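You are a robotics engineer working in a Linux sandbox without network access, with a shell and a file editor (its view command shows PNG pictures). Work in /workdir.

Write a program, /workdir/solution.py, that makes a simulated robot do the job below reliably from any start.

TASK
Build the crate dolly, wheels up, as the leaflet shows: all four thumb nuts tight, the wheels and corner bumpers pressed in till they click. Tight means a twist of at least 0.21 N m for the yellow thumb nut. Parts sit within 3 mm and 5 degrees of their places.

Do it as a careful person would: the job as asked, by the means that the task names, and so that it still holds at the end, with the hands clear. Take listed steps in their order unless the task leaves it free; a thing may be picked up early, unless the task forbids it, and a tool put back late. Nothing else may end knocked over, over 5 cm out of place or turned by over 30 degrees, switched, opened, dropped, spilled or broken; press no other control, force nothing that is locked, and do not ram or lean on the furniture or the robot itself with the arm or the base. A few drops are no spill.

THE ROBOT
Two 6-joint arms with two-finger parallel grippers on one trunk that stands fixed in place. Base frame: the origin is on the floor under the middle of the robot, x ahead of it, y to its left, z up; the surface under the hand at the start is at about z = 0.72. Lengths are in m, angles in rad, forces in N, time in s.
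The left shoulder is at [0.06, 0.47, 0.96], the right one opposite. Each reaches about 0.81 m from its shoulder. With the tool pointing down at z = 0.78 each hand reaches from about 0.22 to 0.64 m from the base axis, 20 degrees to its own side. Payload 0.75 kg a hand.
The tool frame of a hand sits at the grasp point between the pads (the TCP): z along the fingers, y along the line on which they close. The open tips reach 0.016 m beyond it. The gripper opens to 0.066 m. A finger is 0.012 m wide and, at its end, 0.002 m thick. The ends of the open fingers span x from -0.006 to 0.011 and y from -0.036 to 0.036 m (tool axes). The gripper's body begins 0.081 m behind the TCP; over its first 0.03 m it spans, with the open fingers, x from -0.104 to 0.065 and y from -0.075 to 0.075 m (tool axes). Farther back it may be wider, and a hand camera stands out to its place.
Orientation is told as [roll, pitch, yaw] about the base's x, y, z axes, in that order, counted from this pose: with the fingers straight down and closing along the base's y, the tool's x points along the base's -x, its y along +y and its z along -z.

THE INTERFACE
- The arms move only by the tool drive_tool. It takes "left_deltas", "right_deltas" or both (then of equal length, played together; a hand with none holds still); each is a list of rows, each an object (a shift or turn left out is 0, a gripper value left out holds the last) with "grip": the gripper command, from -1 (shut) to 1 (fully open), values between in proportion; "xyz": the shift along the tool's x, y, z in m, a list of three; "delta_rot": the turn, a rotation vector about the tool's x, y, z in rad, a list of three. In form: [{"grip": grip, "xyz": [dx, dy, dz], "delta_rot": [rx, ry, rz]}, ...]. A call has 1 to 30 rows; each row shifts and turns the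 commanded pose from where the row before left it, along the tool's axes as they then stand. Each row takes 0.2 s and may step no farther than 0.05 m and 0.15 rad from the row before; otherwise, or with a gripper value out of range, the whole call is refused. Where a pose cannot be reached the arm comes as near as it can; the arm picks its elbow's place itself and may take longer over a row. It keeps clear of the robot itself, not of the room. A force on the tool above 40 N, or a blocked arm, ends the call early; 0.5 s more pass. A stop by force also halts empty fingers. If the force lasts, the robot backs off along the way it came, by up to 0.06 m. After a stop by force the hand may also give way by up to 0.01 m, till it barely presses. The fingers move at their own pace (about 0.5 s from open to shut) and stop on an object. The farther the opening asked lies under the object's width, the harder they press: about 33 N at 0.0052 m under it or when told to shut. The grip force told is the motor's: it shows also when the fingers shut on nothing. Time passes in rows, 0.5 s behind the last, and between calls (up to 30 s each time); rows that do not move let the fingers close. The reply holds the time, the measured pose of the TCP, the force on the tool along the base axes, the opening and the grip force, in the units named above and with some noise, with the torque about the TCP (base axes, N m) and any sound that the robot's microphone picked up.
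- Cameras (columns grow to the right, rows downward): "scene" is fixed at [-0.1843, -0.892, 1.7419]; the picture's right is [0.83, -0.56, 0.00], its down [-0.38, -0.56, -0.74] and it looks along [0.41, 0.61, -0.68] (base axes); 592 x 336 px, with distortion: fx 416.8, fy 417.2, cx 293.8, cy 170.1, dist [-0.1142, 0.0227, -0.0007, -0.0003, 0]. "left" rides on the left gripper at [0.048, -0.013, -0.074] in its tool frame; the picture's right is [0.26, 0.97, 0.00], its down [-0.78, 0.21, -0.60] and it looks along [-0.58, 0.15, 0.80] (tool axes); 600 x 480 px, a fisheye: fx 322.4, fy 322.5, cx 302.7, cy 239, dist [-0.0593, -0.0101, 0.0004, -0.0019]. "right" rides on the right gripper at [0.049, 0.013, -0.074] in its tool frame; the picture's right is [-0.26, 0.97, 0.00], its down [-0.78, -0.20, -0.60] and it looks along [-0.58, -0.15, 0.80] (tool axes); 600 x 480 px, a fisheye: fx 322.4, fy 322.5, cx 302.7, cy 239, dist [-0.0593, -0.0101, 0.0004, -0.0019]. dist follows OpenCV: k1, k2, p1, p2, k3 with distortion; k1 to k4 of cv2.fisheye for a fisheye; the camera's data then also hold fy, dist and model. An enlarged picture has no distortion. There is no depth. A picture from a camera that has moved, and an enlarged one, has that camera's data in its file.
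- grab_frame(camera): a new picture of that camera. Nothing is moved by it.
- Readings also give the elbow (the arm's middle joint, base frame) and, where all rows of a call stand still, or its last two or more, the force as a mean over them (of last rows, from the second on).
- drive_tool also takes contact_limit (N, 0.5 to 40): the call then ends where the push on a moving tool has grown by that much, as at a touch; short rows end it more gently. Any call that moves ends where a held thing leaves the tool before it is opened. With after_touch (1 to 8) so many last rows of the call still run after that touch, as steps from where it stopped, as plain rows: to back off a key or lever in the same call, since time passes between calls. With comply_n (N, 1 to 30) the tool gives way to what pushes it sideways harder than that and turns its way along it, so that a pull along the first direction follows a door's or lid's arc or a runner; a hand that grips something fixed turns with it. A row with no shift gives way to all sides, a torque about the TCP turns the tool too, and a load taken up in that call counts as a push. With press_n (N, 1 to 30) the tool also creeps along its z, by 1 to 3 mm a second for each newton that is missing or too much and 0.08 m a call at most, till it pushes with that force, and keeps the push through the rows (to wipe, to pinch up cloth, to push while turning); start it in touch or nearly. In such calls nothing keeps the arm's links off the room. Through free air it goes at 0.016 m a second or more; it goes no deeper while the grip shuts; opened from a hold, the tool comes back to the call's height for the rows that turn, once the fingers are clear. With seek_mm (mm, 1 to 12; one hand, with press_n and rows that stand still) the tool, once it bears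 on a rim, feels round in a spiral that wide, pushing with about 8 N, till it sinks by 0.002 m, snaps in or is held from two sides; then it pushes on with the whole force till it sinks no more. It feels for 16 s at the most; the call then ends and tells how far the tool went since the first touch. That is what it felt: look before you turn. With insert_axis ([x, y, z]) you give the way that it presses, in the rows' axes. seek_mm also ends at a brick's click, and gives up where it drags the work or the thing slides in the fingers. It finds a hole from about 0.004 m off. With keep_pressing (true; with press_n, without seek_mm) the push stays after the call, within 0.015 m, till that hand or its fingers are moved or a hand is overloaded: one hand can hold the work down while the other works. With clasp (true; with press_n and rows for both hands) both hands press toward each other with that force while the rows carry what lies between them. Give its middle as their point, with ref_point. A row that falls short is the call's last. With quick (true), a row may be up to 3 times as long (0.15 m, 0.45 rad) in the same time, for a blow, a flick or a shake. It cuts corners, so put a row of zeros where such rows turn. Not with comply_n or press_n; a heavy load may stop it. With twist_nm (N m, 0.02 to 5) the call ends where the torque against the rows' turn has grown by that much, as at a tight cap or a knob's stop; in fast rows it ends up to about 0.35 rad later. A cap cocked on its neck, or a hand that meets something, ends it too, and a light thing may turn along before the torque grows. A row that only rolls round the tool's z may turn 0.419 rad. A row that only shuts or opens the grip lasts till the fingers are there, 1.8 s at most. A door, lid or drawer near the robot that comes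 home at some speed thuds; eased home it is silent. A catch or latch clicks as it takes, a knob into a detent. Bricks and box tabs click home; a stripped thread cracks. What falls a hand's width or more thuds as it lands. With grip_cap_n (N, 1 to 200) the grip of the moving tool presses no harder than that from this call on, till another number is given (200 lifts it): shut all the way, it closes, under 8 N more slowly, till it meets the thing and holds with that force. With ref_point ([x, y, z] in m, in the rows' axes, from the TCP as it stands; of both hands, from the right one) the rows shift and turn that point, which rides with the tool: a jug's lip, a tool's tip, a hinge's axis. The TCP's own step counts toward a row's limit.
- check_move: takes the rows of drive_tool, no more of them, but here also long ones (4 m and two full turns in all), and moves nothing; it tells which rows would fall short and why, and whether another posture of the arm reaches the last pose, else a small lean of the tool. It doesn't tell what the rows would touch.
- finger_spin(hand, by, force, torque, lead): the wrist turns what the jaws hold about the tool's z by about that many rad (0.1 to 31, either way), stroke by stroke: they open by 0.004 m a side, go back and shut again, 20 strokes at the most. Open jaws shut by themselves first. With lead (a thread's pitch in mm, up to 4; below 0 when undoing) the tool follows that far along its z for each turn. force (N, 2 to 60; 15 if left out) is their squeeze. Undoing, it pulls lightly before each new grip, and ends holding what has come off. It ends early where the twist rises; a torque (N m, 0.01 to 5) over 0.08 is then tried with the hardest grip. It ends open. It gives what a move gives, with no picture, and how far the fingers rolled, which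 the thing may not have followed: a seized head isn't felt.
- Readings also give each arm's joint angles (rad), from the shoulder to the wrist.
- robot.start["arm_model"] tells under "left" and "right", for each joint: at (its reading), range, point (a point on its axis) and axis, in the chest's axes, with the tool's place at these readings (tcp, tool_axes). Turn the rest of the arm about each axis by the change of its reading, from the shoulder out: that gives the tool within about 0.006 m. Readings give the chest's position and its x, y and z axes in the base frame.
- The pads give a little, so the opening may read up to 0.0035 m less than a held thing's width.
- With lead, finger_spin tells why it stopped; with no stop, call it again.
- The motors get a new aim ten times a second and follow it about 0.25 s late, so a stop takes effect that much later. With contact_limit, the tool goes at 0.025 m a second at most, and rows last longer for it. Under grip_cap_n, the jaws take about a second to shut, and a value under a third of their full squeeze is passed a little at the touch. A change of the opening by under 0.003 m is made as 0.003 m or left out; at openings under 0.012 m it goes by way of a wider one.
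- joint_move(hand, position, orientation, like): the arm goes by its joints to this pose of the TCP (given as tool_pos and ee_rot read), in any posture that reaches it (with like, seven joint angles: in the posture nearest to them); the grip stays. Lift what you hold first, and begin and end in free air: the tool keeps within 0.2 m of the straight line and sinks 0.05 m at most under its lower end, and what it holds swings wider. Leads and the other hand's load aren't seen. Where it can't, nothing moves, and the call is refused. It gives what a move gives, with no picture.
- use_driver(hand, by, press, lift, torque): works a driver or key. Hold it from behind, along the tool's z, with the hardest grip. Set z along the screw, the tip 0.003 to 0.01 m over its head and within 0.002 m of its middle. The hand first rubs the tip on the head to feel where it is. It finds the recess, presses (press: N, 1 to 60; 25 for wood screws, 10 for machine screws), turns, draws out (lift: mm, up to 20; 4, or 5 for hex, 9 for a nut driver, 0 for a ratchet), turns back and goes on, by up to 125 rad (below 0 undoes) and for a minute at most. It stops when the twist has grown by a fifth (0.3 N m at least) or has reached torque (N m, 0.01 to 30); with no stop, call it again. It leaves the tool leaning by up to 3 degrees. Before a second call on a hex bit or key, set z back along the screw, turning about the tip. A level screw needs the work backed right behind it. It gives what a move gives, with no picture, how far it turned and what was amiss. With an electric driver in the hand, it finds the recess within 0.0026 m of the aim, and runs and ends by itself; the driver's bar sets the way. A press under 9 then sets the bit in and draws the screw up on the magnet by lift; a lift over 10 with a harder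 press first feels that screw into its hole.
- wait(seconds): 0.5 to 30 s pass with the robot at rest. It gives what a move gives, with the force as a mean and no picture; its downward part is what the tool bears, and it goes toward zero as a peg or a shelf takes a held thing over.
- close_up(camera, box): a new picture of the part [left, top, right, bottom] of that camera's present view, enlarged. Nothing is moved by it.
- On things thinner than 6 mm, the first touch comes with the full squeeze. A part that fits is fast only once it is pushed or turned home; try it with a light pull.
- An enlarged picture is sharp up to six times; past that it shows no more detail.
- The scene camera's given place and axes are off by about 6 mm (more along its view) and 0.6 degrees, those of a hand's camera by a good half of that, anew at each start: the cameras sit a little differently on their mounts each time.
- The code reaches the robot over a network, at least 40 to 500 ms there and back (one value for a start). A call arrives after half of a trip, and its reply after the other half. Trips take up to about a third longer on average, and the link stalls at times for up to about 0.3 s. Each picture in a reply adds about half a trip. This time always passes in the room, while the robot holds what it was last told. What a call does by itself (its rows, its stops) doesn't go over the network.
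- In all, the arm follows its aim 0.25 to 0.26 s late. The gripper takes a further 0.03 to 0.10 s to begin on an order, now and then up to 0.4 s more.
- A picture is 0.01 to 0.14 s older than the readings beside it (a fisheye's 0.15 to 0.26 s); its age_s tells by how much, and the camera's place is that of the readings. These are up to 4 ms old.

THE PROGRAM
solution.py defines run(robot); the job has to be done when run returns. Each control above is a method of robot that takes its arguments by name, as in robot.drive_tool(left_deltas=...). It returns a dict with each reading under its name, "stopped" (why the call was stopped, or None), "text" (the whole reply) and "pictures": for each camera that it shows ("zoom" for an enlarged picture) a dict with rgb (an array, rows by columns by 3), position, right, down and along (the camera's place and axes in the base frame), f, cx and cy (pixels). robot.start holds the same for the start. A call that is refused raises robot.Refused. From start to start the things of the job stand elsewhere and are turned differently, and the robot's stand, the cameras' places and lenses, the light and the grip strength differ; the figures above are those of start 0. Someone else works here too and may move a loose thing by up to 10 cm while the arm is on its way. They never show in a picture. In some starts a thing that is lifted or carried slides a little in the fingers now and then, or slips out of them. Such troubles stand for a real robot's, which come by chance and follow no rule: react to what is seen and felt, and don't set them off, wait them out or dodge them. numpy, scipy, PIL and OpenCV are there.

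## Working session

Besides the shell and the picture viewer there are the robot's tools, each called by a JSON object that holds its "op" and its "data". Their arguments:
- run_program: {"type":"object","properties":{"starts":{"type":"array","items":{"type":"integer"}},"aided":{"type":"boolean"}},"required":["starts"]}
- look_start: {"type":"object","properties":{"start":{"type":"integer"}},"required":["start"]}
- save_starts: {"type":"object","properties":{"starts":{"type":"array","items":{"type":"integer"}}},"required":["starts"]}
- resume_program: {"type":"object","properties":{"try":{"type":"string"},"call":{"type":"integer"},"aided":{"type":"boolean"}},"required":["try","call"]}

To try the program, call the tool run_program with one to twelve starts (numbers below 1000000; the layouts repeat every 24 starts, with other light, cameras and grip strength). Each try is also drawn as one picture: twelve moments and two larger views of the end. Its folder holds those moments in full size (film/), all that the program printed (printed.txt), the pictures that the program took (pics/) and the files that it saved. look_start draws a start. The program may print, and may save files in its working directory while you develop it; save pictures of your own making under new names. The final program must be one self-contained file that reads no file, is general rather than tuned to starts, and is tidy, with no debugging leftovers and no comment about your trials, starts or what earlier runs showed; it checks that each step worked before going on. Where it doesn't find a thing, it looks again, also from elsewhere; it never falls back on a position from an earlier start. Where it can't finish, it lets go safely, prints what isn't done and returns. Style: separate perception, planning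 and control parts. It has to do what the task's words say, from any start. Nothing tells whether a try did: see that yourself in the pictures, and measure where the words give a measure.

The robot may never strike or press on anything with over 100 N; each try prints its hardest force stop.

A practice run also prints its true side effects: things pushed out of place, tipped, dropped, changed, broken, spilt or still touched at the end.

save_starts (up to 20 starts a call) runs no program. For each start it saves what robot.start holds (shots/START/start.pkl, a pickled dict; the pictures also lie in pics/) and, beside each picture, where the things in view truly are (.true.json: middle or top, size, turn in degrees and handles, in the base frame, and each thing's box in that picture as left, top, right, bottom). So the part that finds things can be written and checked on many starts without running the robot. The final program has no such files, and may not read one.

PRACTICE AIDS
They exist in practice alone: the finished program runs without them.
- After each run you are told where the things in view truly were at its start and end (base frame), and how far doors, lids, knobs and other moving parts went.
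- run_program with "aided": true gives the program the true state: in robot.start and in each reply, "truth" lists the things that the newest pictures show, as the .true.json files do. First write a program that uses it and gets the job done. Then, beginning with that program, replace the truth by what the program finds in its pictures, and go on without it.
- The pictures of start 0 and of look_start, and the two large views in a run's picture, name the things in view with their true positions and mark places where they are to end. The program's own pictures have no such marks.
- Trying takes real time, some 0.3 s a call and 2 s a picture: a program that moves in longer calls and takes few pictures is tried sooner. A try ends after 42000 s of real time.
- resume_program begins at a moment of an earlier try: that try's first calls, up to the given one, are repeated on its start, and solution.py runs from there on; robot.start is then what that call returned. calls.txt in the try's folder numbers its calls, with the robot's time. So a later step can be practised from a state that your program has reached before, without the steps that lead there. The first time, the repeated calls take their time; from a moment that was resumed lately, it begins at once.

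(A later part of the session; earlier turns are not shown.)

```bash
cd /workdir/src; cat p5_hand.py p7_room.py
```

```text
from p0_base import *
from p2_kin import *
from p1b_kit import *
from p4_belief import *
# ======================================================================
# Control: the arms
# ======================================================================

SIDES = ("left", "right")


class Trouble(Exception):
    """A step did not go as it should."""


class Stopped(Trouble):
    """The robot ended a move by itself."""


def read_pose(reply, side):
    axes = Rotation.from_euler("xyz", reply[side + "_ee_rot"]).as_matrix() @ DOWN
    return pose(reply[side + "_tool_pos"], axes)


def blend(start, end, share):
    return twisted(start, share * twist_between(start, end))


def line(start, end, step, turn_step=0.1):
    """Poses from behind the start up to the end."""
    twist = twist_between(start, end)
    count = math.ceil(max(np.linalg.norm(twist[:3]) / step, np.linalg.norm(twist[3:]) / turn_step, 1e-6))
    return [twisted(start, twist * (k + 1) / count) for k in range(count)]


class Hand:
    """One arm. Poses are true ones; the commands lead them by the joints' sag and friction."""

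    SAG = np.array([[0, -2.5, 0, 0, 1.5, 0], [0, -28, -9, 0, 0, 0]]) * 1e-3
    BAND = np.array([[2, 1.5, 5.5, 2, 2, 1.5], [0, 16.5, 0, 0, 0, 0]]) * 1e-3
    REVERSAL = 1.2e-3
    STIFFNESS = np.array([43, 265, 227, 10.4, 37, 10.4]) * 1.5

    def __init__(self, rig, side):
        self.rig, self.side = rig, side
        self.chain = rig.belief.chains[side]
        self.command = read_pose(rig.robot.start, side)
        self.way = np.zeros(6)
        self.trim = np.zeros((2, 6))
        self.mount = self.given_mount = None
        self.load, self.parked = None, False
        self.read(rig.robot.start)
        self.goal = self.q

    def read(self, reply):
        self.note(read_pose(reply, self.side))
        self.joints = reply[self.side + "_joint angles"]
        self.width = reply[self.side + "_width"]
        self.squeeze = reply[self.side + "_finger_force"]
        self.force = np.array(reply[self.side + "_contact_force"])
        self.torque = np.array(reply[self.side + "_torque"])

    def note(self, reading):
        self.q = self.chain.solve(reading)
        self.rig.belief.follow(self.side, self.q)

    @property
    def tool(self):
        return self.rig.belief.true_tool(self.side, self.q)

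    def reading_for(self, tool):
        return self.rig.belief.reading_for(self.side, tool)

    def lead(self, q):
        loads = self.chain.loads(q)
        sag, band = self.SAG[0] + self.SAG[1] * loads, self.BAND[0] + self.BAND[1] * np.abs(loads)
        share = (self.way + 1) / 2
        return sag + band * self.way + (1 - share) * self.trim[0] + share * self.trim[1]

    def aim(self, q):
        """The command that brings the joints from their last goal to these readings."""
        self.way = np.clip(self.way + (q - self.goal) / self.REVERSAL, -1, 1)
        self.goal = q
        return self.chain.forward(q + self.lead(q))

    def aims(self, tools):
        return [self.aim(self.reading_for(tool)) for tool in tools]

    def learn_lag(self):
        """After a move through free air: lead further where a joint fell short, and start from here."""
        short = np.clip(self.goal - self.q, -0.02, 0.02)
        share = (self.way + 1) / 2
        self.trim += short * (0.15 + 0.35 * np.array([1 - share, share]))
        self.trim = np.clip(self.trim, -0.035, 0.035)
        self.goal = self.q

    def restart(self):
        """Tell the robot to stay as it is: after a stop or a shortfall it has changed its command."""
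        self.goal, self.way = self.q, np.zeros(6)
        command = self.aim(self.q)
        angles = Rotation.from_matrix(command[:3, :3] @ DOWN).as_euler("xyz")
        try:
            self.rig.read(self.rig.robot.joint_move(hand=self.side, position=command[:3, 3].tolist(),
                                                    orientation=angles.tolist(), like=list(self.joints)))
        except self.rig.robot.Refused:
            note("RESTART REFUSED")  #D
            command = self.chain.forward(self.q)
        self.command, self.goal = command, self.q

    def follow(self, tools, still=1, free=True, **options):
        self.rig.drive({self: self.aims(tools)}, still, **options)
        if free:
            self.learn_lag()

    def push(self, tool, force, point):
        """Hold the tool at this pose, with the joints wound up to press with this force at a point of it."""
        q = self.reading_for(tool)
        torques = self.chain.jacobian(q).T @ np.r_[force, np.cross(tool[:3, :3] @ point, force)]
        self.rig.drive({self: [self.aim(q + torques / self.STIFFNESS)]})

    def seek(self, way):
        """Let the robot feel for the hole that the load has missed."""
        try:
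            self.rig.drive({self: []}, 3, press_n=8, seek_mm=3, insert_axis=(way @ self.tool[:3, :3]).tolist())
        except Stopped:
            self.check_load()
        else:
            self.restart()

    def roll(self, angle):
        """Turn the last joint alone."""
        count = max(1, math.ceil(abs(angle) / 0.41))
        self.command = self.command @ pose(axes=about_z(angle))
        self.goal = self.goal + angle * np.eye(6)[5]
        self.rig.send({self: [{"delta_rot": [0.0, 0.0, angle / count]}] * count + [{}]})

    def holds_load(self):
        return self.squeeze > 8 and self.width > self.load.width - 5 * MM

    def check_load(self):
        if not self.holds_load():
            raise Trouble(f"the {self.load.kind} has left the hand")

    def move(self, tool, step=0.02, turn_step=0.1, **options):
        start = self.rig.belief.true_tool(self.side, self.goal)
        self.follow(line(start, tool, step, turn_step), **options)

    def miss(self, tool, point=(0, 0, 0)):
        """The twist from where the tool is to this pose, taken at a point that rides with the tool."""
        return twist_between(self.tool @ pose(point), tool @ pose(point))

    def settle(self, tool, within=0.7 * MM, turn_within=0.012, tries=5, point=(0, 0, 0), weights=(1, 1, 1)):
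        """Correct the pose in free air till it is near enough."""
        for attempt in range(tries + 1):
            miss = self.miss(tool, point)
            if np.linalg.norm(miss[:3] * weights) < within and np.linalg.norm(miss[3:]) < turn_within:
                return
            if attempt > 1 and np.linalg.norm(miss[:3]) > 5 * MM + within:
                self.trim *= 0
                raise Trouble("something is in the way of the hand")
            if attempt < tries:
                self.follow([tool])

    def grip(self, width):
        self.rig.grip([self], width)

    def release(self, width):
        """Stop pushing and twisting, then open the jaws."""
        self.follow([self.tool], still=0, free=False)
        self.grip(width)


class Rig:
    """The robot with both arms."""

    ROWS = 30

    def __init__(self, robot):
        self.robot = robot
        chest = np.array(robot.start["chest position"])
        self.belief = Belief({side: Chain(chest + robot.start["arm_model"][side]["point"][1]) for side in SIDES})
        self.hands = {side: Hand(self, side) for side in SIDES}
        self.clicks = 0

    def read(self, reply):
        for hand in self.hands.values():
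            hand.read(reply)
        self.clicks += any(sound in str(reply.get("heard")) for sound in ("snap", "click"))

    def send(self, rows, **options):
        reply = self.robot.drive_tool(**{hand.side + "_deltas": steps for hand, steps in rows.items()}, **options)
        self.read(reply)
        if reply["stopped"] or "out of reach" in reply["text"]:
            note("STOP", [line for line in reply["text"].split("\n") if "out of reach" in line or line.startswith("stopped")])  #D
            fell_short = max(np.abs(hand.goal - hand.q).max() for hand in rows) > 0.08
            for hand in rows:
                hand.restart()
            if reply["stopped"] or fell_short:
                raise Stopped(reply["stopped"] or "the arm cannot go there")

    def grip(self, hands, width):
        self.send({hand: [{"grip": float(np.clip(2 * width / FULL_WIDTH - 1, -1, 1))}] for hand in hands})

    def drive(self, commands, still=1, **options):
        """Take the hands through lists of commanded poses of equal length."""
        rows = {hand: [] for hand in commands}
        for targets in zip(*commands.values()):
            count = max(len(line(hand.command, target, 0.045, 0.14)) for hand, target in zip(commands, targets))
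            for hand, target in zip(commands, targets):
                start = hand.command
                for k in range(count):
                    after = blend(start, target, (k + 1) / count)
                    step = inverse(hand.command) @ after
                    rows[hand].append({"xyz": step[:3, 3].tolist(), "delta_rot": turn_vector(step).tolist()})
                    hand.command = after
        rows = {hand: steps + [{}] * still for hand, steps in rows.items()}
        for first in range(0, len(next(iter(rows.values()))), self.ROWS):
            self.send({hand: steps[first:first + self.ROWS] for hand, steps in rows.items()}, **options)
from p0_base import *
from p1b_kit import *
from p2_kin import *
from p4b_world import *
# ======================================================================
# Planning: the room that the hand needs, and ways to hold the parts
# ======================================================================


def outline_points(corners, spacing):
    """Points along a closed outline."""
    corners = np.asarray(corners, float)
    return np.vstack([np.linspace(a, b, math.ceil(np.linalg.norm(b - a) / spacing), endpoint=False)
                      for a, b in zip(corners, np.roll(corners, -1, axis=0))])


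def frame_points(x, y, z, spacing):
    return outline_points([(x[0], y[0], z), (x[1], y[0], z), (x[1], y[1], z), (x[0], y[1], z)], spacing)


def finger_points(width, levels=(15.7, 11, 6, 0, -7, -15, -25, -35, -48, -64)):
    sections = np.array([(-64, -29, 29, 7, 34), (-48, -23, 29, 6, 28), (-35, -18, 21, 4.8, 23.3),
                         (15.7, 0.2, 10, 0, 1.8)])
    rings = []
    for z in levels:
        back, front, inner, outer = (np.interp(z, sections[:, 0], column) for column in sections[:, 1:].T)
        rings.append(frame_points((back, front), (inner, outer), z, 6 + (16 - z) / 12))
    one = millimetres(np.vstack(rings)) + (0, width / 2, 0)
    return np.vstack([one, one * (1, -1, 1)])


def body_points(side):
    """The hand behind the fingers: rail, camera, motor, the block at its back, and the wrist."""
    camera = (0, 26) if side == "right" else (-26, 0)
    boxes = [((-20, 16), (-75, 75), (-70, -96)), ((46, 65), camera, (-72, -92)),
             ((-35, 30), (-20, 20), (-110, -150)), ((-104, -66), (-22, 22), (-92, -135))]
    rings = [frame_points(x, y, z, 19) for x, y, levels in boxes for z in levels]
    return millimetres(np.vstack(rings + [circle(38, z, 10) for z in (-170, -200, -225)]))


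def part_points(kind):
    points = SHAPES[kind].edges[:, :3]
    return points[np.unique(np.round(points / (5 * MM)), axis=0, return_index=True)[1]]


BODY_POINTS = {side: body_points(side) for side in ("left", "right")}
PART_POINTS = {kind: part_points(kind) for kind in KINDS}


class Relief:
    """The height of all that is on the table, grown sideways a little, some more, and widely."""

    CELL = 2 * MM
    LOW, HIGH = np.array([-0.1, -0.9]), np.array([1.0, 0.9])
    TIGHT, ROOMY, WIDE = range(3)

    def __init__(self, world, without=()):
        self.axes = [np.arange(low, high, self.CELL, dtype=np.float32) for low, high in zip(self.LOW, self.HIGH)]
        heights = self.surroundings(world.mat)
        heights[self.axes[0] < TRUNK_FRONT] = TRUNK_TOP
        for body in (world.body("mat"), *world.bodies(without=(*without, *world.held()))):
            for solid in body.shape.solids:
                self.draw(heights, solid, body.frame)
        self.maps = [cv2.dilate(heights, cv2.getStructuringElement(cv2.MORPH_ELLIPSE, (size, size)))
                     for size in (3, 7, 11)]
        x, y = self.grid(inverse(world.mat))
        self.maps[self.WIDE] = np.maximum(self.maps[self.WIDE], np.float32(TABLE_TOP + CLUTTER * (np.abs(y) > 0.48)))
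        x, y = self.grid(np.eye(4))
        for chain in world.belief.chains.values():
            self.maps[self.WIDE][np.hypot(x - chain.shoulder[0], y - chain.shoulder[1]) < 0.09] = chain.shoulder[2]

    def grid(self, frame):
        x, y = self.axes[0][:, None], self.axes[1][None, :]
        return [a * x + b * y + (c * MAT_TOP + d) for a, b, c, d in frame[:2].astype(np.float32)]

    def surroundings(self, mat):
        """The table, with the leaflet and the crates that stand behind the mat."""
        x, y = self.grid(inverse(mat))
        behind = x - np.where((y > 0.03) & (y < 0.46), 0.208, 0.27)
        return (TABLE_TOP + np.clip(5 * behind, 0, 0.4)).astype(np.float32)

    def draw(self, heights, solid, frame):
        corners = carry(frame, solid.corners)[:, :2]
        low = np.maximum(np.floor((corners.min(0) - self.LOW) / self.CELL).astype(int), 0)
        high = np.maximum(np.ceil((corners.max(0) - self.LOW) / self.CELL).astype(int) + 1, 0)
        window = tuple(slice(a, b) for a, b in zip(low, high))
        x, y = self.axes[0][window[0], None], self.axes[1][None, window[1]]
        top, bottom = np.full(heights[window].shape, np.inf), np.full(heights[window].shape, -np.inf)
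        for a, b, c, d in solid.planes @ inverse(frame):
            level = (0.5 * self.CELL * math.hypot(a, b) - d - a * x - b * y) / (c if abs(c) > 1e-6 else 1e-6)
            if c > -1e-6:
                top = np.minimum(top, level)
            else:
                bottom = np.maximum(bottom, level)
        heights[window] = np.where(top >= bottom, np.maximum(top, heights[window]), heights[window])

    def gaps(self, frames, points, grown):
        """For each frame, the least height of the points that ride on it over what is below them."""
        placed = frames[..., :3, :3] @ points.T + frames[..., :3, 3:]
        rows, columns = (np.clip((placed[..., k, :] - self.LOW[k]) / self.CELL + 0.5, 0, len(self.axes[k]) - 1)
                         .astype(np.int32) for k in (0, 1))
        return (placed[..., 2, :] - self.maps[grown][rows, columns]).min(-1)

    def crowding(self, frames, points, least):
        """A cost for small things that come near others; endless where they would touch."""
        tight, roomy = (self.gaps(frames, points, grown) for grown in (self.TIGHT, self.ROOMY))
        return np.where(tight < least, np.inf, 1.5 * ramp(roomy, least, least - 5 * MM))


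def tool_pose(yaw, pitch, tips=(0, 0, 0), depth=0.0):
    """The fingertips pass this point by the depth; a pitch leans the hand to the side of its camera."""
    axes = about_z(yaw * DEG) @ about_y(-pitch * DEG) @ DOWN
    return pose(tips - axes @ (TIP_MIDDLE, 0, TIP - depth), axes)


class Grip:
    """A way to hold a part: the tool's pose in the part's frame, and the width between the pads."""

    def __init__(self, tool, width, cost=0.0):
        self.tool, self.width, self.cost = tool, width, cost
        self.opening = min(width + 15 * MM, FULL_WIDTH)
        self.fingers = np.vstack([finger_points(self.opening), finger_points(width, (15.7, 11))])


def grip_from_above(yaw, pitch, middle, lowest, width, cost=0.0):
    """The pads lie round this middle, and no corner of a fingertip is lower than told."""
    depth = (middle[2] - lowest - 4.9 * abs(math.sin(pitch * DEG))) / math.cos(pitch * DEG)
    return Grip(tool_pose(yaw, pitch, millimetres(middle), depth * MM), width * MM, cost)


def make_grips():
    pitches = (0, 8, 16, 24, 31, 38, 45, -12, -24)
    upright = pose(axes=Z_TO_X.T)
    return {
        "brace": [grip_from_above(-90, pitch, (0, y, 4), 1.5, 39.8, y / 40)
                  for y in (0, 25) for pitch in pitches[:5]],
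        "fork": [grip_from_above(yaw, pitch, (0, -3, 27), 20, 32.6, cost)
                 for yaw, cost in ((-90, 0), (90, 1)) for pitch in pitches],
        "nut": [grip_from_above(0, pitch, (0, 0, 11), lowest, 29.4, cost)
                for lowest, cost in ((3, 0), (7, 1.5)) for pitch in pitches],
        "bumper": [grip_from_above(0, pitch, (0, 0, 12), lowest, 36, cost)
                   for lowest, cost in ((5, 0), (9, 1.5)) for pitch in pitches],
        "wheel": [Grip(upright @ tool_pose(90, 0, (0, 0, reach * MM)), 20.2 * MM, cost)
                  for reach, cost in ((11, 0), (15, 1))]
                 + [Grip(tool_pose(0, pitch, depth=6 * MM), 2 * WHEEL_RADIUS, 0.5) for pitch in range(-85, 91, 5)],
    }


def spins(count):
    return np.array([pose(axes=about_z(2 * math.pi * k / count)) for k in range(count)])


CLUTTER = 45 * MM
TRUNK_FRONT, TRUNK_TOP = 0.177, 0.842
GRIPS = make_grips()
SYMMETRIES = {"brace": spins(2), "fork": spins(1), "nut": spins(24), "bumper": spins(24),
              "wheel": np.concatenate([spins(24), spins(24) @ pose(axes=DOWN)])}
PLAIN_GRIPS = {kind: (SYMMETRIES[kind][::2 if len(SYMMETRIES[kind]) > 2 else 1, None]
                      @ np.array([grip.tool for grip in GRIPS[kind] if grip.cost < 1])).reshape(-1, 4, 4) for kind in KINDS}
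```

```bash
cd /workdir/src; cat p6_sight.py
```

```text
from p0_base import *
from p1b_kit import *
from p3_view import *
from p4b_world import *
from p5_hand import *
from p7_room import PART_POINTS
# ======================================================================
# Perception: finding the deck and the parts
# ======================================================================

TABLE_LOW, TABLE_HIGH = np.array([0.225, -0.70]), np.array([0.80, 0.64])


def table_grid(cell, low=TABLE_LOW, high=TABLE_HIGH):
    xs, ys = np.meshgrid(np.arange(low[0], high[0], cell), np.arange(low[1], high[1], cell), indexing="ij")
    return np.stack([xs, ys, np.full_like(xs, MAT_TOP)], -1)


def find_deck(views):
    """The pose of the blue rectangle of the deck's size, and how well the views agree with it."""
    cell = 5 * MM
    grid = shifted_points(table_grid(cell, TABLE_LOW - 0.08), DECK_THICKNESS)
    votes, voters = np.zeros(grid.shape[:2]), np.zeros(grid.shape[:2])
    for view in views:
        pixels = view.project(grid)
        blue = view.sample(view.colour("blue"), pixels)
        seen = view.sees(grid.reshape(-1, 3)).reshape(blue.shape)
        seen &= (blue > 0.5) | (view.sample(view.tone, pixels).mean(2) > 4.2)
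        votes += seen * (2 * blue - 1)
        voters += seen
    votes = (votes / np.maximum(voters, 1)).astype(np.float32)
    around = table_grid(cell, (-0.3, -0.3), (0.3 + cell / 2,) * 2)
    found = []
    for yaw in np.arange(-30, 31, 3) * DEG:
        beyond = (np.abs(around @ about_z(yaw))[..., :2] - DECK_HALF).max(-1)
        pattern = np.where(beyond < 0, 1, np.where(beyond < 0.035, -1, 0)).astype(np.float32)
        match = cv2.filter2D(votes, -1, pattern / np.abs(pattern).sum(), borderType=cv2.BORDER_CONSTANT)
        found.append((match.max(), pose(grid.reshape(-1, 3)[match.argmax()], about_z(yaw))))
    return max(found, key=lambda item: item[0])


def shifted_points(points, rise):
    return points + rise * EZ


def resting(kind, tilts, turns, period=2 * math.pi, axis=EY):
    """Poses of a part that lies on the plane z = 0 with its middle over the origin."""
    points = SHAPES[kind].edges[:, :3]
    middle = (points.min(0) + points.max(0)) / 2
    poses = []
    for tilt in tilts:
        for yaw in np.arange(turns) * period / turns:
            axes = about_z(yaw) @ turn(axis * tilt * DEG)
            poses.append(pose(np.r_[-(axes @ middle)[:2], -(points @ axes[2]).min()], axes))
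    return poses


class Looks:
    """How to find one kind of part: its colour, the size and height of that patch, and the ways it may lie."""

    def __init__(self, colour, size, height, least, reach, blur, shown, level, leaning, fallen):
        self.colour, self.size, self.height, self.least = colour, size, height, least
        self.blur, self.shown = blur, shown
        self.level, self.leaning, self.fallen = level, leaning, fallen
        self.shifts = table_grid(0.9 * blur * MM, (-reach, -reach), (reach + MM,) * 2).reshape(-1, 3) * (1, 1, 0)


LOOKS = {
    "brace": Looks("light", 0.02, 0.014, 0.9, 0.12, 16, 0.45, resting("brace", [0], 24, math.pi), [],
                   resting("brace", [90], 24, math.pi)),
    "fork": Looks("brass", 0.018, 0.012, 0.25, 0.036, 4, 0.38, resting("fork", [0], 36), [],
                  resting("fork", [90, -90], 24) + resting("fork", [147], 24, axis=EX)),
    "nut": Looks("yellow", 0.013, 0.014, 0.3, 0.011, 4, 0.45, resting("nut", [0], 1), resting("nut", [36], 12),
                 resting("nut", [90], 10) + resting("nut", [180], 1)),
    "wheel": Looks("red", 0.015, 0.027, 0.1, 0.018, 4, 0.45,
                   resting("wheel", [0], 1) + resting("wheel", [90], 12, math.pi), resting("wheel", [30], 10), []),
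    "bumper": Looks("dark", 0.016, 0.013, 0.7, 0.011, 4, 0.6, resting("bumper", [0], 1), resting("bumper", [15], 8),
                    resting("bumper", [90], 10) + resting("bumper", [180], 1)),
}


def spreads(along, up, lean, yaw):
    return np.array([along * MM, along * MM, up * MM, lean, lean, yaw])


class Sight:
    """Takes pictures with the hands and keeps the belief and the world up to date with them."""

    SHOWN, GONE = 0.36, 0.2
    RANGE = 0.36

    def __init__(self, rig, world):
        self.rig, self.belief, self.world = rig, rig.belief, world
        self.calibrated = set()
        for side, hand in rig.hands.items():
            view = View(rig.robot.start["pictures"][side])
            hand.given_mount = hand.mount = inverse(read_pose(rig.robot.start, side)) @ view.frame

    def take(self, hand, picture=None):
        view = View(picture or self.rig.robot.grab_frame(camera=hand.side)["pictures"][hand.side])
        hand.note(view.frame @ inverse(hand.given_mount))
        self.place(hand, view)
        return view

    def place(self, hand, view):
        tool = hand.tool
        view.frame, view.hand = tool @ hand.mount, hand
        view.blockers = finger_bodies(tool, hand.load.width if hand.load else hand.width, 2.5 * MM)

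    def calibrate(self, view):
        """Find how the camera sits on its mount from where it shows the fingers."""
        hand = view.hand
        view.frame, view.blockers = hand.mount, []
        fit = fit_bodies(view, finger_bodies(np.eye(4), hand.width, -0.3 * MM), hand.mount[:3, 3],
                         spreads(3, 3, 0.004, 0.004))
        note("calibrate", hand.side, fit.support, fit.twist * 1000)  #D
        if fit.support > self.SHOWN:
            hand.mount = inverse(fit.motion) @ hand.mount
            self.calibrated.add(hand.side)
        self.place(hand, view)

    def anchor(self, view, name, doubt=3):
        """Fit the mat or the deck, and learn from it where it and the hand are."""
        seated = [part for part in self.world.parts if part.seat] if name == "deck" else []
        bodies = [self.world.body(name), *(self.world.body(part, weight=0.4) for part in seated)]
        others = self.world.bodies(2.5 * MM, without=(name, *seated))
        hand, pivot = view.hand, view.hand.tool[:3, 3]
        fit = fit_bodies(view, bodies, pivot, np.linalg.cholesky(self.belief.spread(hand.side, name, pivot, doubt)), others)
        if fit.count < 40 or fit.support < self.SHOWN:
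            note("  anchor", name, "FAILED", fit.support, fit.count) if fit.count >= 40 else None  #D
            return False
        used = self.belief.learn(hand.side, name, fit)  #D
        #R self.belief.learn(hand.side, name, fit)
        note("  anchor", name, fit.support, fit.count, fit.twist * 1000, "doubt %d" % used if used else "")  #D
        self.place(hand, view)
        return True

    def look(self, hand):
        view = self.take(hand)
        if hand.side not in self.calibrated and not hand.load:
            self.calibrate(view)
        view.shows_deck, view.shows_mat = self.anchor(view, "deck"), self.anchor(view, "mat")
        return view

    def look_at_deck(self, hand):
        """A look that must find the deck, even if it has been pushed a little."""
        view = self.look(hand)
        if not view.shows_deck:
            self.belief.loosen("deck", spreads(4, 1, 0.01, 0.03))
            if not self.anchor(view, "deck", doubt=8):
                self.world.deck_found = False
                raise Trouble("the deck is not where it was")
        return view

    def refit(self, view, part, spread, frame=None):
        """The part's pose near the given or the known one, and the share of its outline that bears it out."""
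        frame = self.world.frame(part) if frame is None else frame
        fit = fit_bodies(view, [Body(SHAPES[part.kind], frame)], carry(frame, MIDDLES[part.kind]), spread,
                         self.world.bodies(without=(part,)))
        note("  refit", part.kind, fit.support, fit.count, fit.twist * 1000)  #D
        show(view, part.kind, [Body(SHAPES[part.kind], fit.motion @ frame)], self.world.bodies(without=(part,)))  #D
        return fit.motion @ frame, fit.support * (fit.count > 15)

    def on_level_ground(self, kind, frame):
        points = carry(frame, PART_POINTS[kind])
        return np.ptp(self.world.ground(points)) < 1 * MM and not self.world.over_deck(points).any()

    def levelled(self, kind, frame):
        """The pose, put right if the part lies almost level on level ground."""
        for way in (EZ, -EZ, unit(frame[:3, 2] * (1, 1, 0)))[:3 if kind == "wheel" else 1]:
            if angle_between(frame[:3, 2], way) < 0.1:
                frame = twisted(frame, np.r_[0, 0, 0, turn_vector(turn_onto(frame[:3, 2], way))], carry(frame, MIDDLES[kind]))
                gap = carry(frame, SHAPES[kind].edges[:, :3])[:, 2].min() - self.world.ground(frame[:3, 3])
                return shifted(frame, -gap * EZ) if abs(gap) < 5 * MM else frame
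        return frame

    def locate(self, view, part, within):
        """Refit a loose part that the hand is to take; False if it is not there."""
        frame = self.world.frame(part)
        if self.on_level_ground(part.kind, frame) or part.kind == "brace":
            spread = spreads(within, 0.4 * within + 0.5, 0.01, 0.015 * within)
            frame, support = self.refit(view, part, spread, self.levelled(part.kind, frame))
        else:
            frame, support = self.refit(view, part, spreads(within, 0.5 * within + 0.5, 0.03 * within, 0.015 * within))
        if support < 0.8 * self.SHOWN:
            return False
        self.world.put(part, frame)
        return True

    def locate_load(self, view, within):
        """Refit the part in the hand, which can only have slid or swung between the pads."""
        hand, part = view.hand, view.hand.load
        axes = hand.tool[:3, :3]
        spread = np.zeros((6, 6))
        spread[:3, :3] = axes * np.array([within, 0.6, within]) * MM
        spread[3:, 3:] = axes * np.array([0.015, 0.025 * within, 0.012])
        spread[:3, 3:] = np.cross(spread[3:, 3:].T, carry(self.world.frame(part), MIDDLES[part.kind]) - hand.tool[:3, 3]).T
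        frame, support = self.refit(view, part, spread)
        if support > self.GONE:
            self.world.put(part, frame, hand.side)
        return support > self.GONE

    def share_seen(self, view, kind, frame, others):
        """How much of a part at this pose nothing hides."""
        return view.sees(carry(frame, SHAPES[kind].outline(carry(inverse(frame), view.eye))[0][::5]), others).mean()

    def patches(self, view, kind):
        """Places on the table that stand out in the colour of this kind of part."""
        looks, cell = LOOKS[kind], 4 * MM
        grid = table_grid(cell, np.maximum(TABLE_LOW, view.eye[:2] - 0.36), np.minimum(TABLE_HIGH, view.eye[:2] + 0.36))
        if min(grid.shape[:2]) < 3:
            return []
        grid[..., 2] = self.world.ground(grid) + looks.height
        seen = view.sees(grid.reshape(-1, 3)).reshape(grid.shape[:2]).astype(np.float32)
        colour = view.sample(view.colour(looks.colour), view.project(grid))
        inner, outer = (cv2.GaussianBlur(colour * seen, (0, 0), size) / (cv2.GaussianBlur(seen, (0, 0), size) + 1e-3)
                        for size in (0.5 * looks.size / cell, 1.8 * looks.size / cell))
        contrast = (inner - outer) * seen
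        peaks = (contrast > looks.least) & (contrast >= cv2.dilate(contrast, np.ones((9, 9), np.uint8)))
        peaks &= carry(inverse(self.world.mat), grid)[..., 0] < MAT_HALF[0] + 0.075
        return grid[peaks][np.argsort(-contrast[peaks])]

    def best_pose(self, view, kind, point, rests, others):
        """The best fit of a part that lies near the point in one of these ways."""
        looks, trials = LOOKS[kind], []
        ground = np.r_[point[:2], self.world.ground(point)]
        for rest in rests:
            frame = shifted(rest, ground)
            outline = Outline(view, [Body(SHAPES[kind], frame)], spacing=5.0)
            if len(outline) > 10:
                outline.thin_out(70, np.random.default_rng(0))
                shifts = view.project(outline.points[:, None] + looks.shifts) - outline.pixels[:, None]
                scores = outline.scores(shifts.astype(np.float32), looks.blur)
                trials.append((scores.max(), shifted(frame, looks.shifts[scores.argmax()])))
        best = (0.0, None)
        for _, frame in sorted(trials, key=lambda trial: -trial[0])[:3]:
            rise, lean = (1.5, 0.03) if self.on_level_ground(kind, frame) else (4, 0.12)
            fit = fit_bodies(view, [Body(SHAPES[kind], frame)], carry(frame, MIDDLES[kind]),
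                             spreads(0.8 * looks.blur, rise, lean, 0.1), others, search=kind == "brace")
            score = fit.support * min(1, 1.3 * self.share_seen(view, kind, fit.motion @ frame, others))
            best = max(best, (score, fit.motion @ frame), key=lambda item: item[0])
        return best

    def identify(self, view, kind, point, without, thorough):
        """The score and the pose of a part of this kind near the point."""
        looks = LOOKS[kind]
        others = [body for body in self.world.bodies(without=without) if distance(body.frame[:2, 3], point[:2]) < 0.3]
        best = self.best_pose(view, kind, point, looks.level, others)
        at_edge = self.world.over_mat(point, 0.03) and not self.world.over_mat(point, -0.03)
        for rests, wanted, handicap in ((looks.leaning, at_edge or thorough, 0.03), (looks.fallen, thorough, 0.07)):
            if wanted and 0.1 < best[0] < looks.shown + 0.25:
                score, frame = self.best_pose(view, kind, point, rests, others)
                best = max(best, (score - handicap, frame), key=lambda item: item[0])
        return best

    def recheck(self, view, part):
        """Refit a loose part that should be in plain view, and forget it if it is not there."""
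        frame = self.world.frame(part)
        if distance(frame[:3, 3], view.eye) > 0.8 * self.RANGE or not (view.shows_deck or view.shows_mat):
            return
        share = self.share_seen(view, part.kind, frame, self.world.bodies(without=(part,)))
        if share > 0.75:
            frame, support = self.refit(view, part, spreads(4, 1.5, 0.02, 0.04))
            if support < self.GONE:
                note("FORGET", part.kind, frame[:3, 3] * 1000)  #D
                self.world.forget(part)
            elif support * share > 0.85 * part.score:
                self.world.put(part, frame)
                part.score = max(part.score, support * share)

    def admit(self, kind, score, frame):
        """Add a part that was found, unless a surer one is in that place or there are enough surer ones."""
        world, new = self.world, Body(SHAPES[kind], frame)
        rivals = [part for part in world.parts if part.carrier in ("mat", "deck") and min(
            new.distance(carry(world.frame(part), CORES[part.kind])).min(),
            world.body(part).distance(carry(frame, CORES[kind])).min()) < 0]
        if any(part.seat or part.score - LOOKS[part.kind].shown > score - LOOKS[kind].shown for part in rivals):
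            return
        part = Part(kind, "mat", frame, score)
        world.put(part, frame)
        world.parts = [other for other in world.parts if other not in rivals] + [part]
        note("ADMIT", kind, score, frame[:3, 3] * 1000, "tilt %.0f" % (angle_between(frame[:3, 2], EZ) / DEG))  #D
        for seat in world.seats:
            if part.carrier == "deck" and seat.kind == kind and not seat.part and seat.holds(part.local):
                world.seat(part, seat, max(0, seat.misfit(part.local)[1]) * (kind == "nut"))

    def scan(self, view, kinds=KINDS[1:], thorough=False):
        """Bring the list of loose parts up to date with a view."""
        for part in self.world.loose():
            self.recheck(view, part)
        for kind in kinds:
            for point in self.patches(view, kind):
                unsure = [part for part in self.world.loose() if part.score < LOOKS[part.kind].shown + 0.12]
                known = self.world.bodies(5 * MM, without=(*unsure, "deck"))
                if kind == "bumper":
                    known.append(Body(SHAPES["fixtures"], self.world.mat, 8 * MM))
                if distance(point, view.eye) < self.RANGE and view.sees(point[None], known)[0]:
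                    score, frame = self.identify(view, kind, point, unsure, thorough)
                    if score > LOOKS[kind].shown and frame[0, 3] > TABLE_LOW[0] + 0.01:
                        self.admit(kind, score, frame)

    def place_deck_and_mat(self, pictures):
        """A first guess from the start's pictures: the deck on the mat, and the braces on their blocks."""
        views = [self.take(hand, pictures[side]) for side, hand in self.rig.hands.items()]
        deck = find_deck([*views, View(pictures["scene"])])[1]
        self.belief.place("deck", deck, spreads(15, 0.3, 0.001, 0.04))
        self.belief.place("mat", deck @ inverse(DECK_HOME), spreads(3, 0.3, 0.0005, 0.005))
        self.belief.tie("mat", "deck", (1, 1, 0, 0, 0, 1))
        for side in (1, -1):
            self.world.parts.append(Part("brace", "mat", pose((BLOCK_X, side * BRACE_HOME, BLOCK_HEIGHT)), 0.6))
```

```bash
cd /workdir/src; cat p8_plan.py
```

```text
from p7_room import *
from p5_hand import *
from collections import Counter, namedtuple
# ======================================================================
# Planning: poses and ways for the hands
# ======================================================================

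HOVER = 45 * MM
LONGEST = 0.597


def strain(chain, tools, slack=0.0):
    """How awkward each pose is for the arm; endless where the arm cannot take it."""
    q, stretch = chain.solve(tools), chain.stretch(tools)
    lean = np.arccos(np.clip(-tools[..., 2, 2], -1, 1))
    cost = ((lean / (30 * DEG)) ** 2 + 0.5 * q[..., 3] ** 2 + 1.5 * ramp(stretch, 0.575, LONGEST)
            + ramp(stretch, 0.26, 0.18) + ramp(np.abs(q[..., 5]), 2.2, 2.9)
            + ramp(q[..., 4], 0.6, 0.3) + ramp(q[..., 4], 1.9, 2.1))
    possible = (chain.allows(q, 0.06 - 12 * slack) & (np.abs(q[..., 3]) < 1.7 + 25 * slack) & (lean < 66 * DEG + 25 * slack)
                & (np.maximum(stretch, np.linalg.norm(chain.wrist(tools) + HOVER * EZ, axis=-1) - 3 * MM) < LONGEST + slack))
    return np.where(possible, cost, np.inf)


def pose_costs(hand, tools, fingers, relief, slack=0.0):
    """The cost of coming straight down to each of these poses; the slack eases the limits once the hand is on its way."""
    costs = np.where(np.abs(tools[..., 2, 1]) < 0.25 + 20 * slack, strain(hand.chain, tools, slack), np.inf)
    left = np.isfinite(costs)
    gaps = relief.gaps(tools[left], BODY_POINTS[hand.side], Relief.WIDE)
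    costs[left] += np.where(gaps < 9 * MM - 1.5 * slack, np.inf, 2 * ramp(gaps, 22 * MM, 9 * MM))
    left = np.isfinite(costs)
    costs[left] += relief.crowding(tools[left], fingers, 0.5 * MM - slack)
    return costs


def grip_costs(hand, kind, frame, relief, grips=None, slack=0.0):
    """For a part at this pose: the cost of each grip (rows) in each symmetric turn of the part (columns)."""
    grips = grips or GRIPS[kind]
    tools = frame @ SYMMETRIES[kind] @ np.array([grip.tool for grip in grips])[:, None]
    costs = np.empty(tools.shape[:2])
    for width in {grip.width for grip in grips}:
        rows = [k for k, grip in enumerate(grips) if grip.width == width]
        costs[rows] = pose_costs(hand, tools[rows], grips[rows[0]].fingers, relief, slack)
    return costs + [[grip.cost] for grip in grips]


def within_reach(chain, tool):
    """The pose, drawn towards the shoulder if it is too far out."""
    return shifted(tool, -unit(chain.wrist(tool)) * max(0, chain.stretch(tool) - LONGEST - 3 * MM))


def route(hand, start, goal, relief, margin=14 * MM):
    """Poses that take the hand and its load from start to goal, no higher than they must be; or None."""
    chain = hand.chain
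    first, last = chain.solve(start), chain.solve(goal)
    count = math.ceil(max(np.abs(last - first).max() / 0.11, np.linalg.norm(goal[:3, 3] - start[:3, 3]) / 0.03, 1))
    shares = np.linspace(0, 1, count + 1)
    points = [finger_points(hand.width), BODY_POINTS[hand.side]]
    if hand.load:
        points.append(carry(hand.load.local, PART_POINTS[hand.load.kind]))
    points = np.vstack(points)
    for bow in (0, 0.06, 0.12, -0.06):
        tools = np.array([chain.forward(first + share * (last - first)) for share in shares])
        tools[:, :3, 3] = np.linspace(start[:3, 3], goal[:3, 3], count + 1)
        tools[:, 0, 3] -= bow * np.sin(math.pi * shares)
        lacks = np.maximum(margin - relief.gaps(tools, points, Relief.WIDE), 0)
        rises = [lacks[max(0, k - 2):k + 3].max() for k in range(count + 1)]
        tools = [within_reach(chain, shifted(tool, rise * EZ)) for tool, rise in zip(tools, rises)]
        tools = [*line(start, tools[0], 0.02)[:-1], *tools, *line(tools[-1], goal, 0.015)]
        q = chain.solve(np.array(tools))
        if max(rises) < 0.16 and chain.allows(q, -0.05).all() and np.abs(np.diff(q, axis=0)).max() < 0.5:
            return tools


def viewpoint(hand, point, distance=0.24, swing=0.0):
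    """A pose from which the hand's camera has the point in plain view; or None."""
    away = point - hand.chain.shoulder
    for pitch in range(0, 41, 10):
        tool = tool_pose((0.5 * math.atan2(away[1], away[0]) + swing) / DEG, pitch)
        tool[:3, 3] = point - tool[:3, :3] @ (distance * about_y(-20 * DEG)[:, 2] + hand.mount[:3, 3])
        if hand.chain.stretch(tool) < 0.59 and hand.chain.allows(hand.chain.solve(tool), 0.1):
            return tool


# ======================================================================
# Planning: where the deck stands while the hands work on it
# ======================================================================

BLOCK_EDGE = BLOCK_X + BLOCK_HALF[0]
HOME = tuple(DECK_HOME[:2, 3])
NEAR_STATION = 12 * MM
STATIONS = [(x * MM, y * MM) for x in (40, 18, -50, -72, -94, -135) for y in range(-55, 56, 11)]


def lifted_deck(station, tilt):
    """On the mat: the deck's pose with its near edge raised."""
    return pose((station[0] + DECK_HALF[0], station[1], 0), about_y(tilt)) @ pose((-DECK_HALF[0], 0, DECK_THICKNESS))


def resting_deck(station):
    """On the mat: the deck lies flat, or with its near part on the braces' blocks, or wholly on them."""
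    if station[0] < BLOCK_EDGE:
        return pose((*station, BLOCK_HEIGHT + SLAB))
    rise = (BLOCK_HEIGHT + SLAB - DECK_THICKNESS) * (station[0] - DECK_HALF[0] < BLOCK_EDGE)
    return lifted_deck(station, rise / (station[0] + DECK_HALF[0] - BLOCK_EDGE))


def swept(points, start, end, margin, extent):
    """Whether the deck comes near any of these points of the mat on its way between two stations."""
    offsets = points[:, None, :2] - np.linspace(start, end, 12)
    return ((offsets > extent[0] - margin) & (offsets < extent[1] + margin)).all(-1).any()


def unease(hands, seat, mat, station):
    """How hard the work on a seat is with the deck at this station."""
    if seat.is_handle:
        return 0.0 if distance(station, HOME) < NEAR_STATION else np.inf
    deck = mat @ resting_deck(station)
    tools = deck @ seat.local @ PLAIN_GRIPS[seat.kind]
    cost = min(strain(hand.chain, tools).min() + 1.5 * (seat.local[1, 3] * hand.chain.shoulder[1] < 0)
               for hand in hands.values())
    if seat.kind == "nut":
        tools = deck @ seat.local @ SPINNING_POSES
        cost = 0.5 * min(cost, 1.5) + min(strain(hand.chain, tools).min() for hand in hands.values())
    overhang = BLOCK_EDGE - station[0] - seat.local[0, 3]
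    if seat.kind == "wheel":
        return 0.7 * cost + 0.3 * (overhang > 0.01) if overhang < 0.055 else np.inf
    return cost + 0.4 * (overhang > 0.055)


# ======================================================================
# Planning: the next step of the job
# ======================================================================

Carry = namedtuple("Carry", "cost hand part grip turn seat spot")
Fasten = namedtuple("Fasten", "cost hand seat tool")
Shift = namedtuple("Shift", "station")
Spot = namedtuple("Spot", "carrier local")

PRESS_OPENINGS = {"wheel": 22 * MM, "bumper": 0.0}


def spinning_pose(yaw):
    """From the nut's underside: the tool upright round it."""
    tool = tool_pose(yaw, 0, (0, 0, 3 * MM))
    return shifted(tool, TIP_MIDDLE * tool[:3, 0])


def pressing_poses(kind):
    """From the part's origin, in the deck's axes: the fingertips' lowest corners on its top."""
    top = BUMPER_HEIGHT if kind == "bumper" else math.sqrt(WHEEL_RADIUS ** 2 - (PRESS_OPENINGS[kind] / 2) ** 2)
    yaws = range(0, 360, 10) if kind == "bumper" else [base + yaw for base in (0, 180) for yaw in range(-30, 31, 10)]
    tools = [(tool_pose(yaw, pitch, (0, 0, top)), pitch) for yaw in yaws for pitch in range(-24, 49, 6)]
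    return np.array([shifted(tool, -4.9 * MM * np.sign(pitch) * tool[:3, 0]) for tool, pitch in tools])


def make_spots(kind):
    """Places where a part may be put down for a while."""
    if kind == "wheel":
        return ([Spot("mat", pose((*middle, WHEEL_RADIUS), about_z(math.pi / 2) @ Z_TO_X)) for middle in CHOCKS]
                + [Spot("deck", pose((-14 * MM, y * MM, WHEEL_RADIUS), Z_TO_X)) for y in (-60, -20, 20, 60)])
    if kind == "brace":
        return ([Spot("deck", pose(millimetres((-12, y, 4)))) for y in (-90, -65, -40, 0, 40, 65, 90)]
                + [Spot("mat", pose(millimetres((0, y, 0)), about_z(math.pi / 2))) for y in (-385, -245, 245, 385)])
    yaws = np.arange(8) * 45 * DEG if kind == "fork" else [0]
    spots = [Spot("mat", pose(millimetres((x, y, 0)), about_z(yaw)))
             for x in range(-140, 141, 40) for y in range(-385, 386, 55) for yaw in yaws]
    if kind == "fork":
        return spots + [Spot("deck", pose(millimetres((-14, y, 4)), about_z(yaw)))
                        for y in (-100, -50, 0, 50, 100) for yaw in (0, math.pi)]
    return spots + [Spot("deck", pose(millimetres((-109, y, 0)))) for y in (-75, -25, 25, 75)]


SPOTS = {kind: make_spots(kind) for kind in KINDS}
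SPINNING_POSES = np.array([spinning_pose(yaw) for yaw in range(0, 360, 30)])
PRESSING_POSES = {kind: pressing_poses(kind) for kind in PRESS_OPENINGS}


def cheapest(steps):
    return min((step for step in steps if step and step.cost < np.inf), key=lambda step: step.cost, default=None)


class Planner:
    """Chooses each step anew from the state of the world; what has failed before costs more."""

    EXTRA_CARRY, EASY = 3.5, 1.8
    MOST_REGRIPS = 4

    def __init__(self, hands, world):
        self.hands, self.world = hands, world
        self.failures = Counter()
        self.target = None

    def blame(self, step):
        if isinstance(step, Carry):
            row = GRIPS[step.part.kind].index(step.grip)
            self.failures.update([(step.part, row), (step.part, row, step.turn), (step.seat, row)])
        elif isinstance(step, Fasten):
            self.failures[step.seat, step.hand] += 1
        else:
            self.failures[step.station,] += 1

    @property
    def station(self):
        return tuple((inverse(self.world.mat) @ self.world.deck)[:2, 3])

    def pick_costs(self, hand, part, relief):
        costs = grip_costs(hand, part.kind, self.world.frame(part), relief)
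        for key, count in self.failures.items():
            if key[0] is part:
                costs[key[1:]] += count
        return costs

    def seat_costs(self, hand, seat, relief):
        costs = grip_costs(hand, seat.kind, self.world.deck @ seat.local, relief).min(1)
        return costs + [self.failures[seat, row] for row in range(len(costs))] + (seat.local[0, 3] < 0) * (3 if seat.kind == "wheel" else 1)

    def carry(self, hand, part, picks, puts, seat=None, spot=None):
        totals = picks.min(1) + puts
        best = totals.argmin()
        return Carry(totals[best] + 2 * ramp(part.score, 0.7, 0.4), hand, part, GRIPS[part.kind][best],
                     picks[best].argmin(), seat, spot)

    def free_spots(self, kind, relief, way):
        """The spots with room for such a part, off this way of the deck."""
        def cost(spot):
            points = carry(spot.local, PART_POINTS[kind])[:, :2]
            if spot.carrier == "deck":
                return max(0, (np.abs(points) - DECK_HALF).max()) / (30 * MM)
            return 0 if (np.abs(points) < MAT_HALF - 4 * MM).all() and not swept(points, *way, 25 * MM, extent) else np.inf

        extent = self.extent()
        spots = [spot for spot in SPOTS[kind] if cost(spot) < np.inf]
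        frames = np.array([self.world.carrier_frame(spot.carrier) @ spot.local for spot in spots]).reshape(-1, 4, 4)
        costs = relief.crowding(frames, PART_POINTS[kind], (-3 if kind == "wheel" else -0.7) * MM) + [*map(cost, spots)]
        return [(spot, frame, cost) for spot, frame, cost in zip(spots, frames, costs) if cost < np.inf]

    def put_down(self, part, relief, onward, way):
        """The best carry to a free spot, counting what comes after."""
        spots, steps, known = self.free_spots(part.kind, relief, way), [], {}
        for hand in self.hands.values():
            picks = self.pick_costs(hand, part, relief)
            if picks.min() == np.inf:
                continue
            for k in self.promising(hand, spots, 48 if part.kind == "fork" else 12):
                spot, frame, crowding = spots[k]
                if k not in known:
                    known[k] = {h: grip_costs(h, part.kind, frame, relief).min(1) for h in self.hands.values()}
                steps.append(self.carry(hand, part, picks, known[k][hand] + crowding + onward(known[k]), spot=spot))
        return cheapest(steps)

    def promising(self, hand, spots, count):
        """Of many spots, some in easy reach of this hand and some between the hands."""
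        places = np.array([frame[:2, 3] for _, frame, _ in spots]).reshape(-1, 2)
        crowding = 0.1 * np.array([cost for _, _, cost in spots])
        reaches = {h: np.linalg.norm(places - h.chain.shoulder[:2], axis=1) for h in self.hands.values()}
        return {*np.argsort(np.abs(reaches[hand] - 0.42) + crowding)[:count],
                *np.argsort(np.max(list(reaches.values()), axis=0) + crowding)[:count // 2]}

    def spot_for_load(self, hand):
        """The nearest spot at which the hand can put down what it holds, as it holds it; or None."""
        relief, part = Relief(self.world), hand.load
        grips = [Grip(inverse(part.local), hand.width)]
        steps = [Carry(grip_costs(hand, part.kind, frame, relief, grips).min() + crowding
                       + 5 * distance(frame[:3, 3], hand.tool[:3, 3]), hand, part, grips[0], 0, None, spot)
                 for spot, frame, crowding in self.free_spots(part.kind, relief, (self.station,) * 2)]
        return cheapest(steps)

    def put_away(self, part, way):
        def onward(costs):
            return 0.5 * min(cost.min() for cost in costs.values()) if part.kind != "brace" else 0

        return self.put_down(part, Relief(self.world, [part]), onward, way)

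    def robbery(self, part, seat):
        """The cost of taking a part across the deck from a side that needs it."""
        side = np.sign(part.local[1, 3])
        needed = sum(other.kind == part.kind and not other.part and other.local[1, 3] * side > 0
                     for other in self.world.seats)
        spare = sum(other.local[1, 3] * side > 0 for other in self.world.loose(part.kind)) - needed
        return 1.5 * self.EXTRA_CARRY * (part.carrier == "mat" and seat.local[1, 3] * side < 0 and spare < 1)

    def bring(self, seats):
        """The best carry towards one of these seats: straight there, or by way of a new grip."""
        options = []
        for part in self.world.loose(seats[0].kind):
            relief = Relief(self.world, [part])
            puts = {hand: {seat: self.seat_costs(hand, seat, relief) for seat in seats} for hand in self.hands.values()}
            steps = []
            for hand in self.hands.values():
                picks = self.pick_costs(hand, part, relief)
                steps += [self.carry(hand, part, picks, costs + self.robbery(part, seat), seat)
                          for seat, costs in puts[hand].items()]
            onward = {hand: np.min([costs + self.robbery(part, seat) for seat, costs in puts[hand].items()], axis=0)
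                      for hand in puts}
            options.append((part, relief, onward, cheapest(steps)))
        direct = cheapest(option[3] for option in options)
        if direct and direct.cost < 2 * self.EXTRA_CARRY:
            return direct
        return cheapest([direct] + [self.put_down(
            part, relief, lambda costs: self.EXTRA_CARRY + min((costs[h] + puts[h]).min() for h in puts),
            (self.station,) * 2) for part, relief, puts, _ in options if part.regrips < self.MOST_REGRIPS])

    def fasten(self, seat):
        relief, steps = Relief(self.world, [seat.part]), []
        frame = self.world.deck @ pose(seat.local[:3, 3])
        for hand in self.hands.values():
            if seat.kind == "nut":
                tools = SPINNING_POSES
                costs = strain(hand.chain, frame @ tools)
            else:
                tools = PRESSING_POSES[seat.kind]
                costs = pose_costs(hand, frame @ tools, finger_points(PRESS_OPENINGS[seat.kind]), relief)
                for k in np.flatnonzero(np.isfinite(costs)):
                    costs[k] += (hand.chain.jacobian(hand.chain.solve(frame @ tools[k]))[2, 3] / 0.015) ** 2
            steps.append(Fasten(costs.min() + self.failures[seat, hand], hand, seat, tools[costs.argmin()]))
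        return cheapest(steps)

    def work(self, seats):
        """The best step on these seats with the deck where it is."""
        empty = [seat for seat in seats if not seat.part]
        return cheapest(self.fasten(seat) for seat in seats if seat.part) or (self.bring(empty) if empty else None)

    def extent(self):
        """The corners of the deck with the loose parts that ride on it."""
        points = np.vstack([-DECK_HALF, DECK_HALF, *(carry(part.local, PART_POINTS[part.kind])[:, :2]
                                                     for part in self.world.loose() if part.carrier == "deck")])
        return points.min(0), points.max(0)

    def in_the_way(self, station):
        extent = self.extent()
        return [part for part in self.world.loose() if part.carrier == "mat"
                and swept(carry(part.local, PART_POINTS[part.kind]), self.station, station, 14 * MM, extent)]

    def worth(self, station, stages):
        """How much of the job can be done in its order at this station, less what it takes to get there."""
        worth = -2.0 * len(self.in_the_way(station)) - 6 * np.abs(np.subtract(station, HOME)).sum()
        for seats in stages:
            costs = np.array([unease(self.hands, seat, self.world.mat, station) for seat in seats])
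            worth += np.maximum(3 - costs, 0).sum()
            if costs.max() > self.EASY:
                break
        return worth

    def shift(self, station):
        """The next step that takes the deck to this station."""
        self.target = station
        parts = self.in_the_way(station)
        if not parts:
            return Shift(station)
        if all(part.regrips < self.MOST_REGRIPS for part in parts):
            return cheapest(self.put_away(part, (self.station, station)) for part in parts)

    def next_step(self, stages):
        """The next step towards the open seats, given stage by stage; or None if there is none."""
        if self.target and distance(self.target, self.station) > NEAR_STATION:
            step = self.shift(self.target)
            if step:
                return step
        self.target = None
        costs = {seat: unease(self.hands, seat, self.world.mat, self.station) for seat in stages[0]}
        step = self.work([seat for seat in stages[0] if costs[seat] < self.EASY])
        if step:
            return step
        stations = [station for station in STATIONS if self.failures[station,] < 2
                    and distance(station, self.station) > NEAR_STATION
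                    and any(unease(self.hands, seat, self.world.mat, station) < min(self.EASY - 0.2, cost - 0.4)
                            for seat, cost in costs.items())]
        for station in sorted(stations, key=lambda station: -self.worth(station, stages))[:4]:
            step = self.shift(station)
            if step:
                return step
        self.target = None
        return self.work([seat for seat in stages[0] if costs[seat] < np.inf])
```

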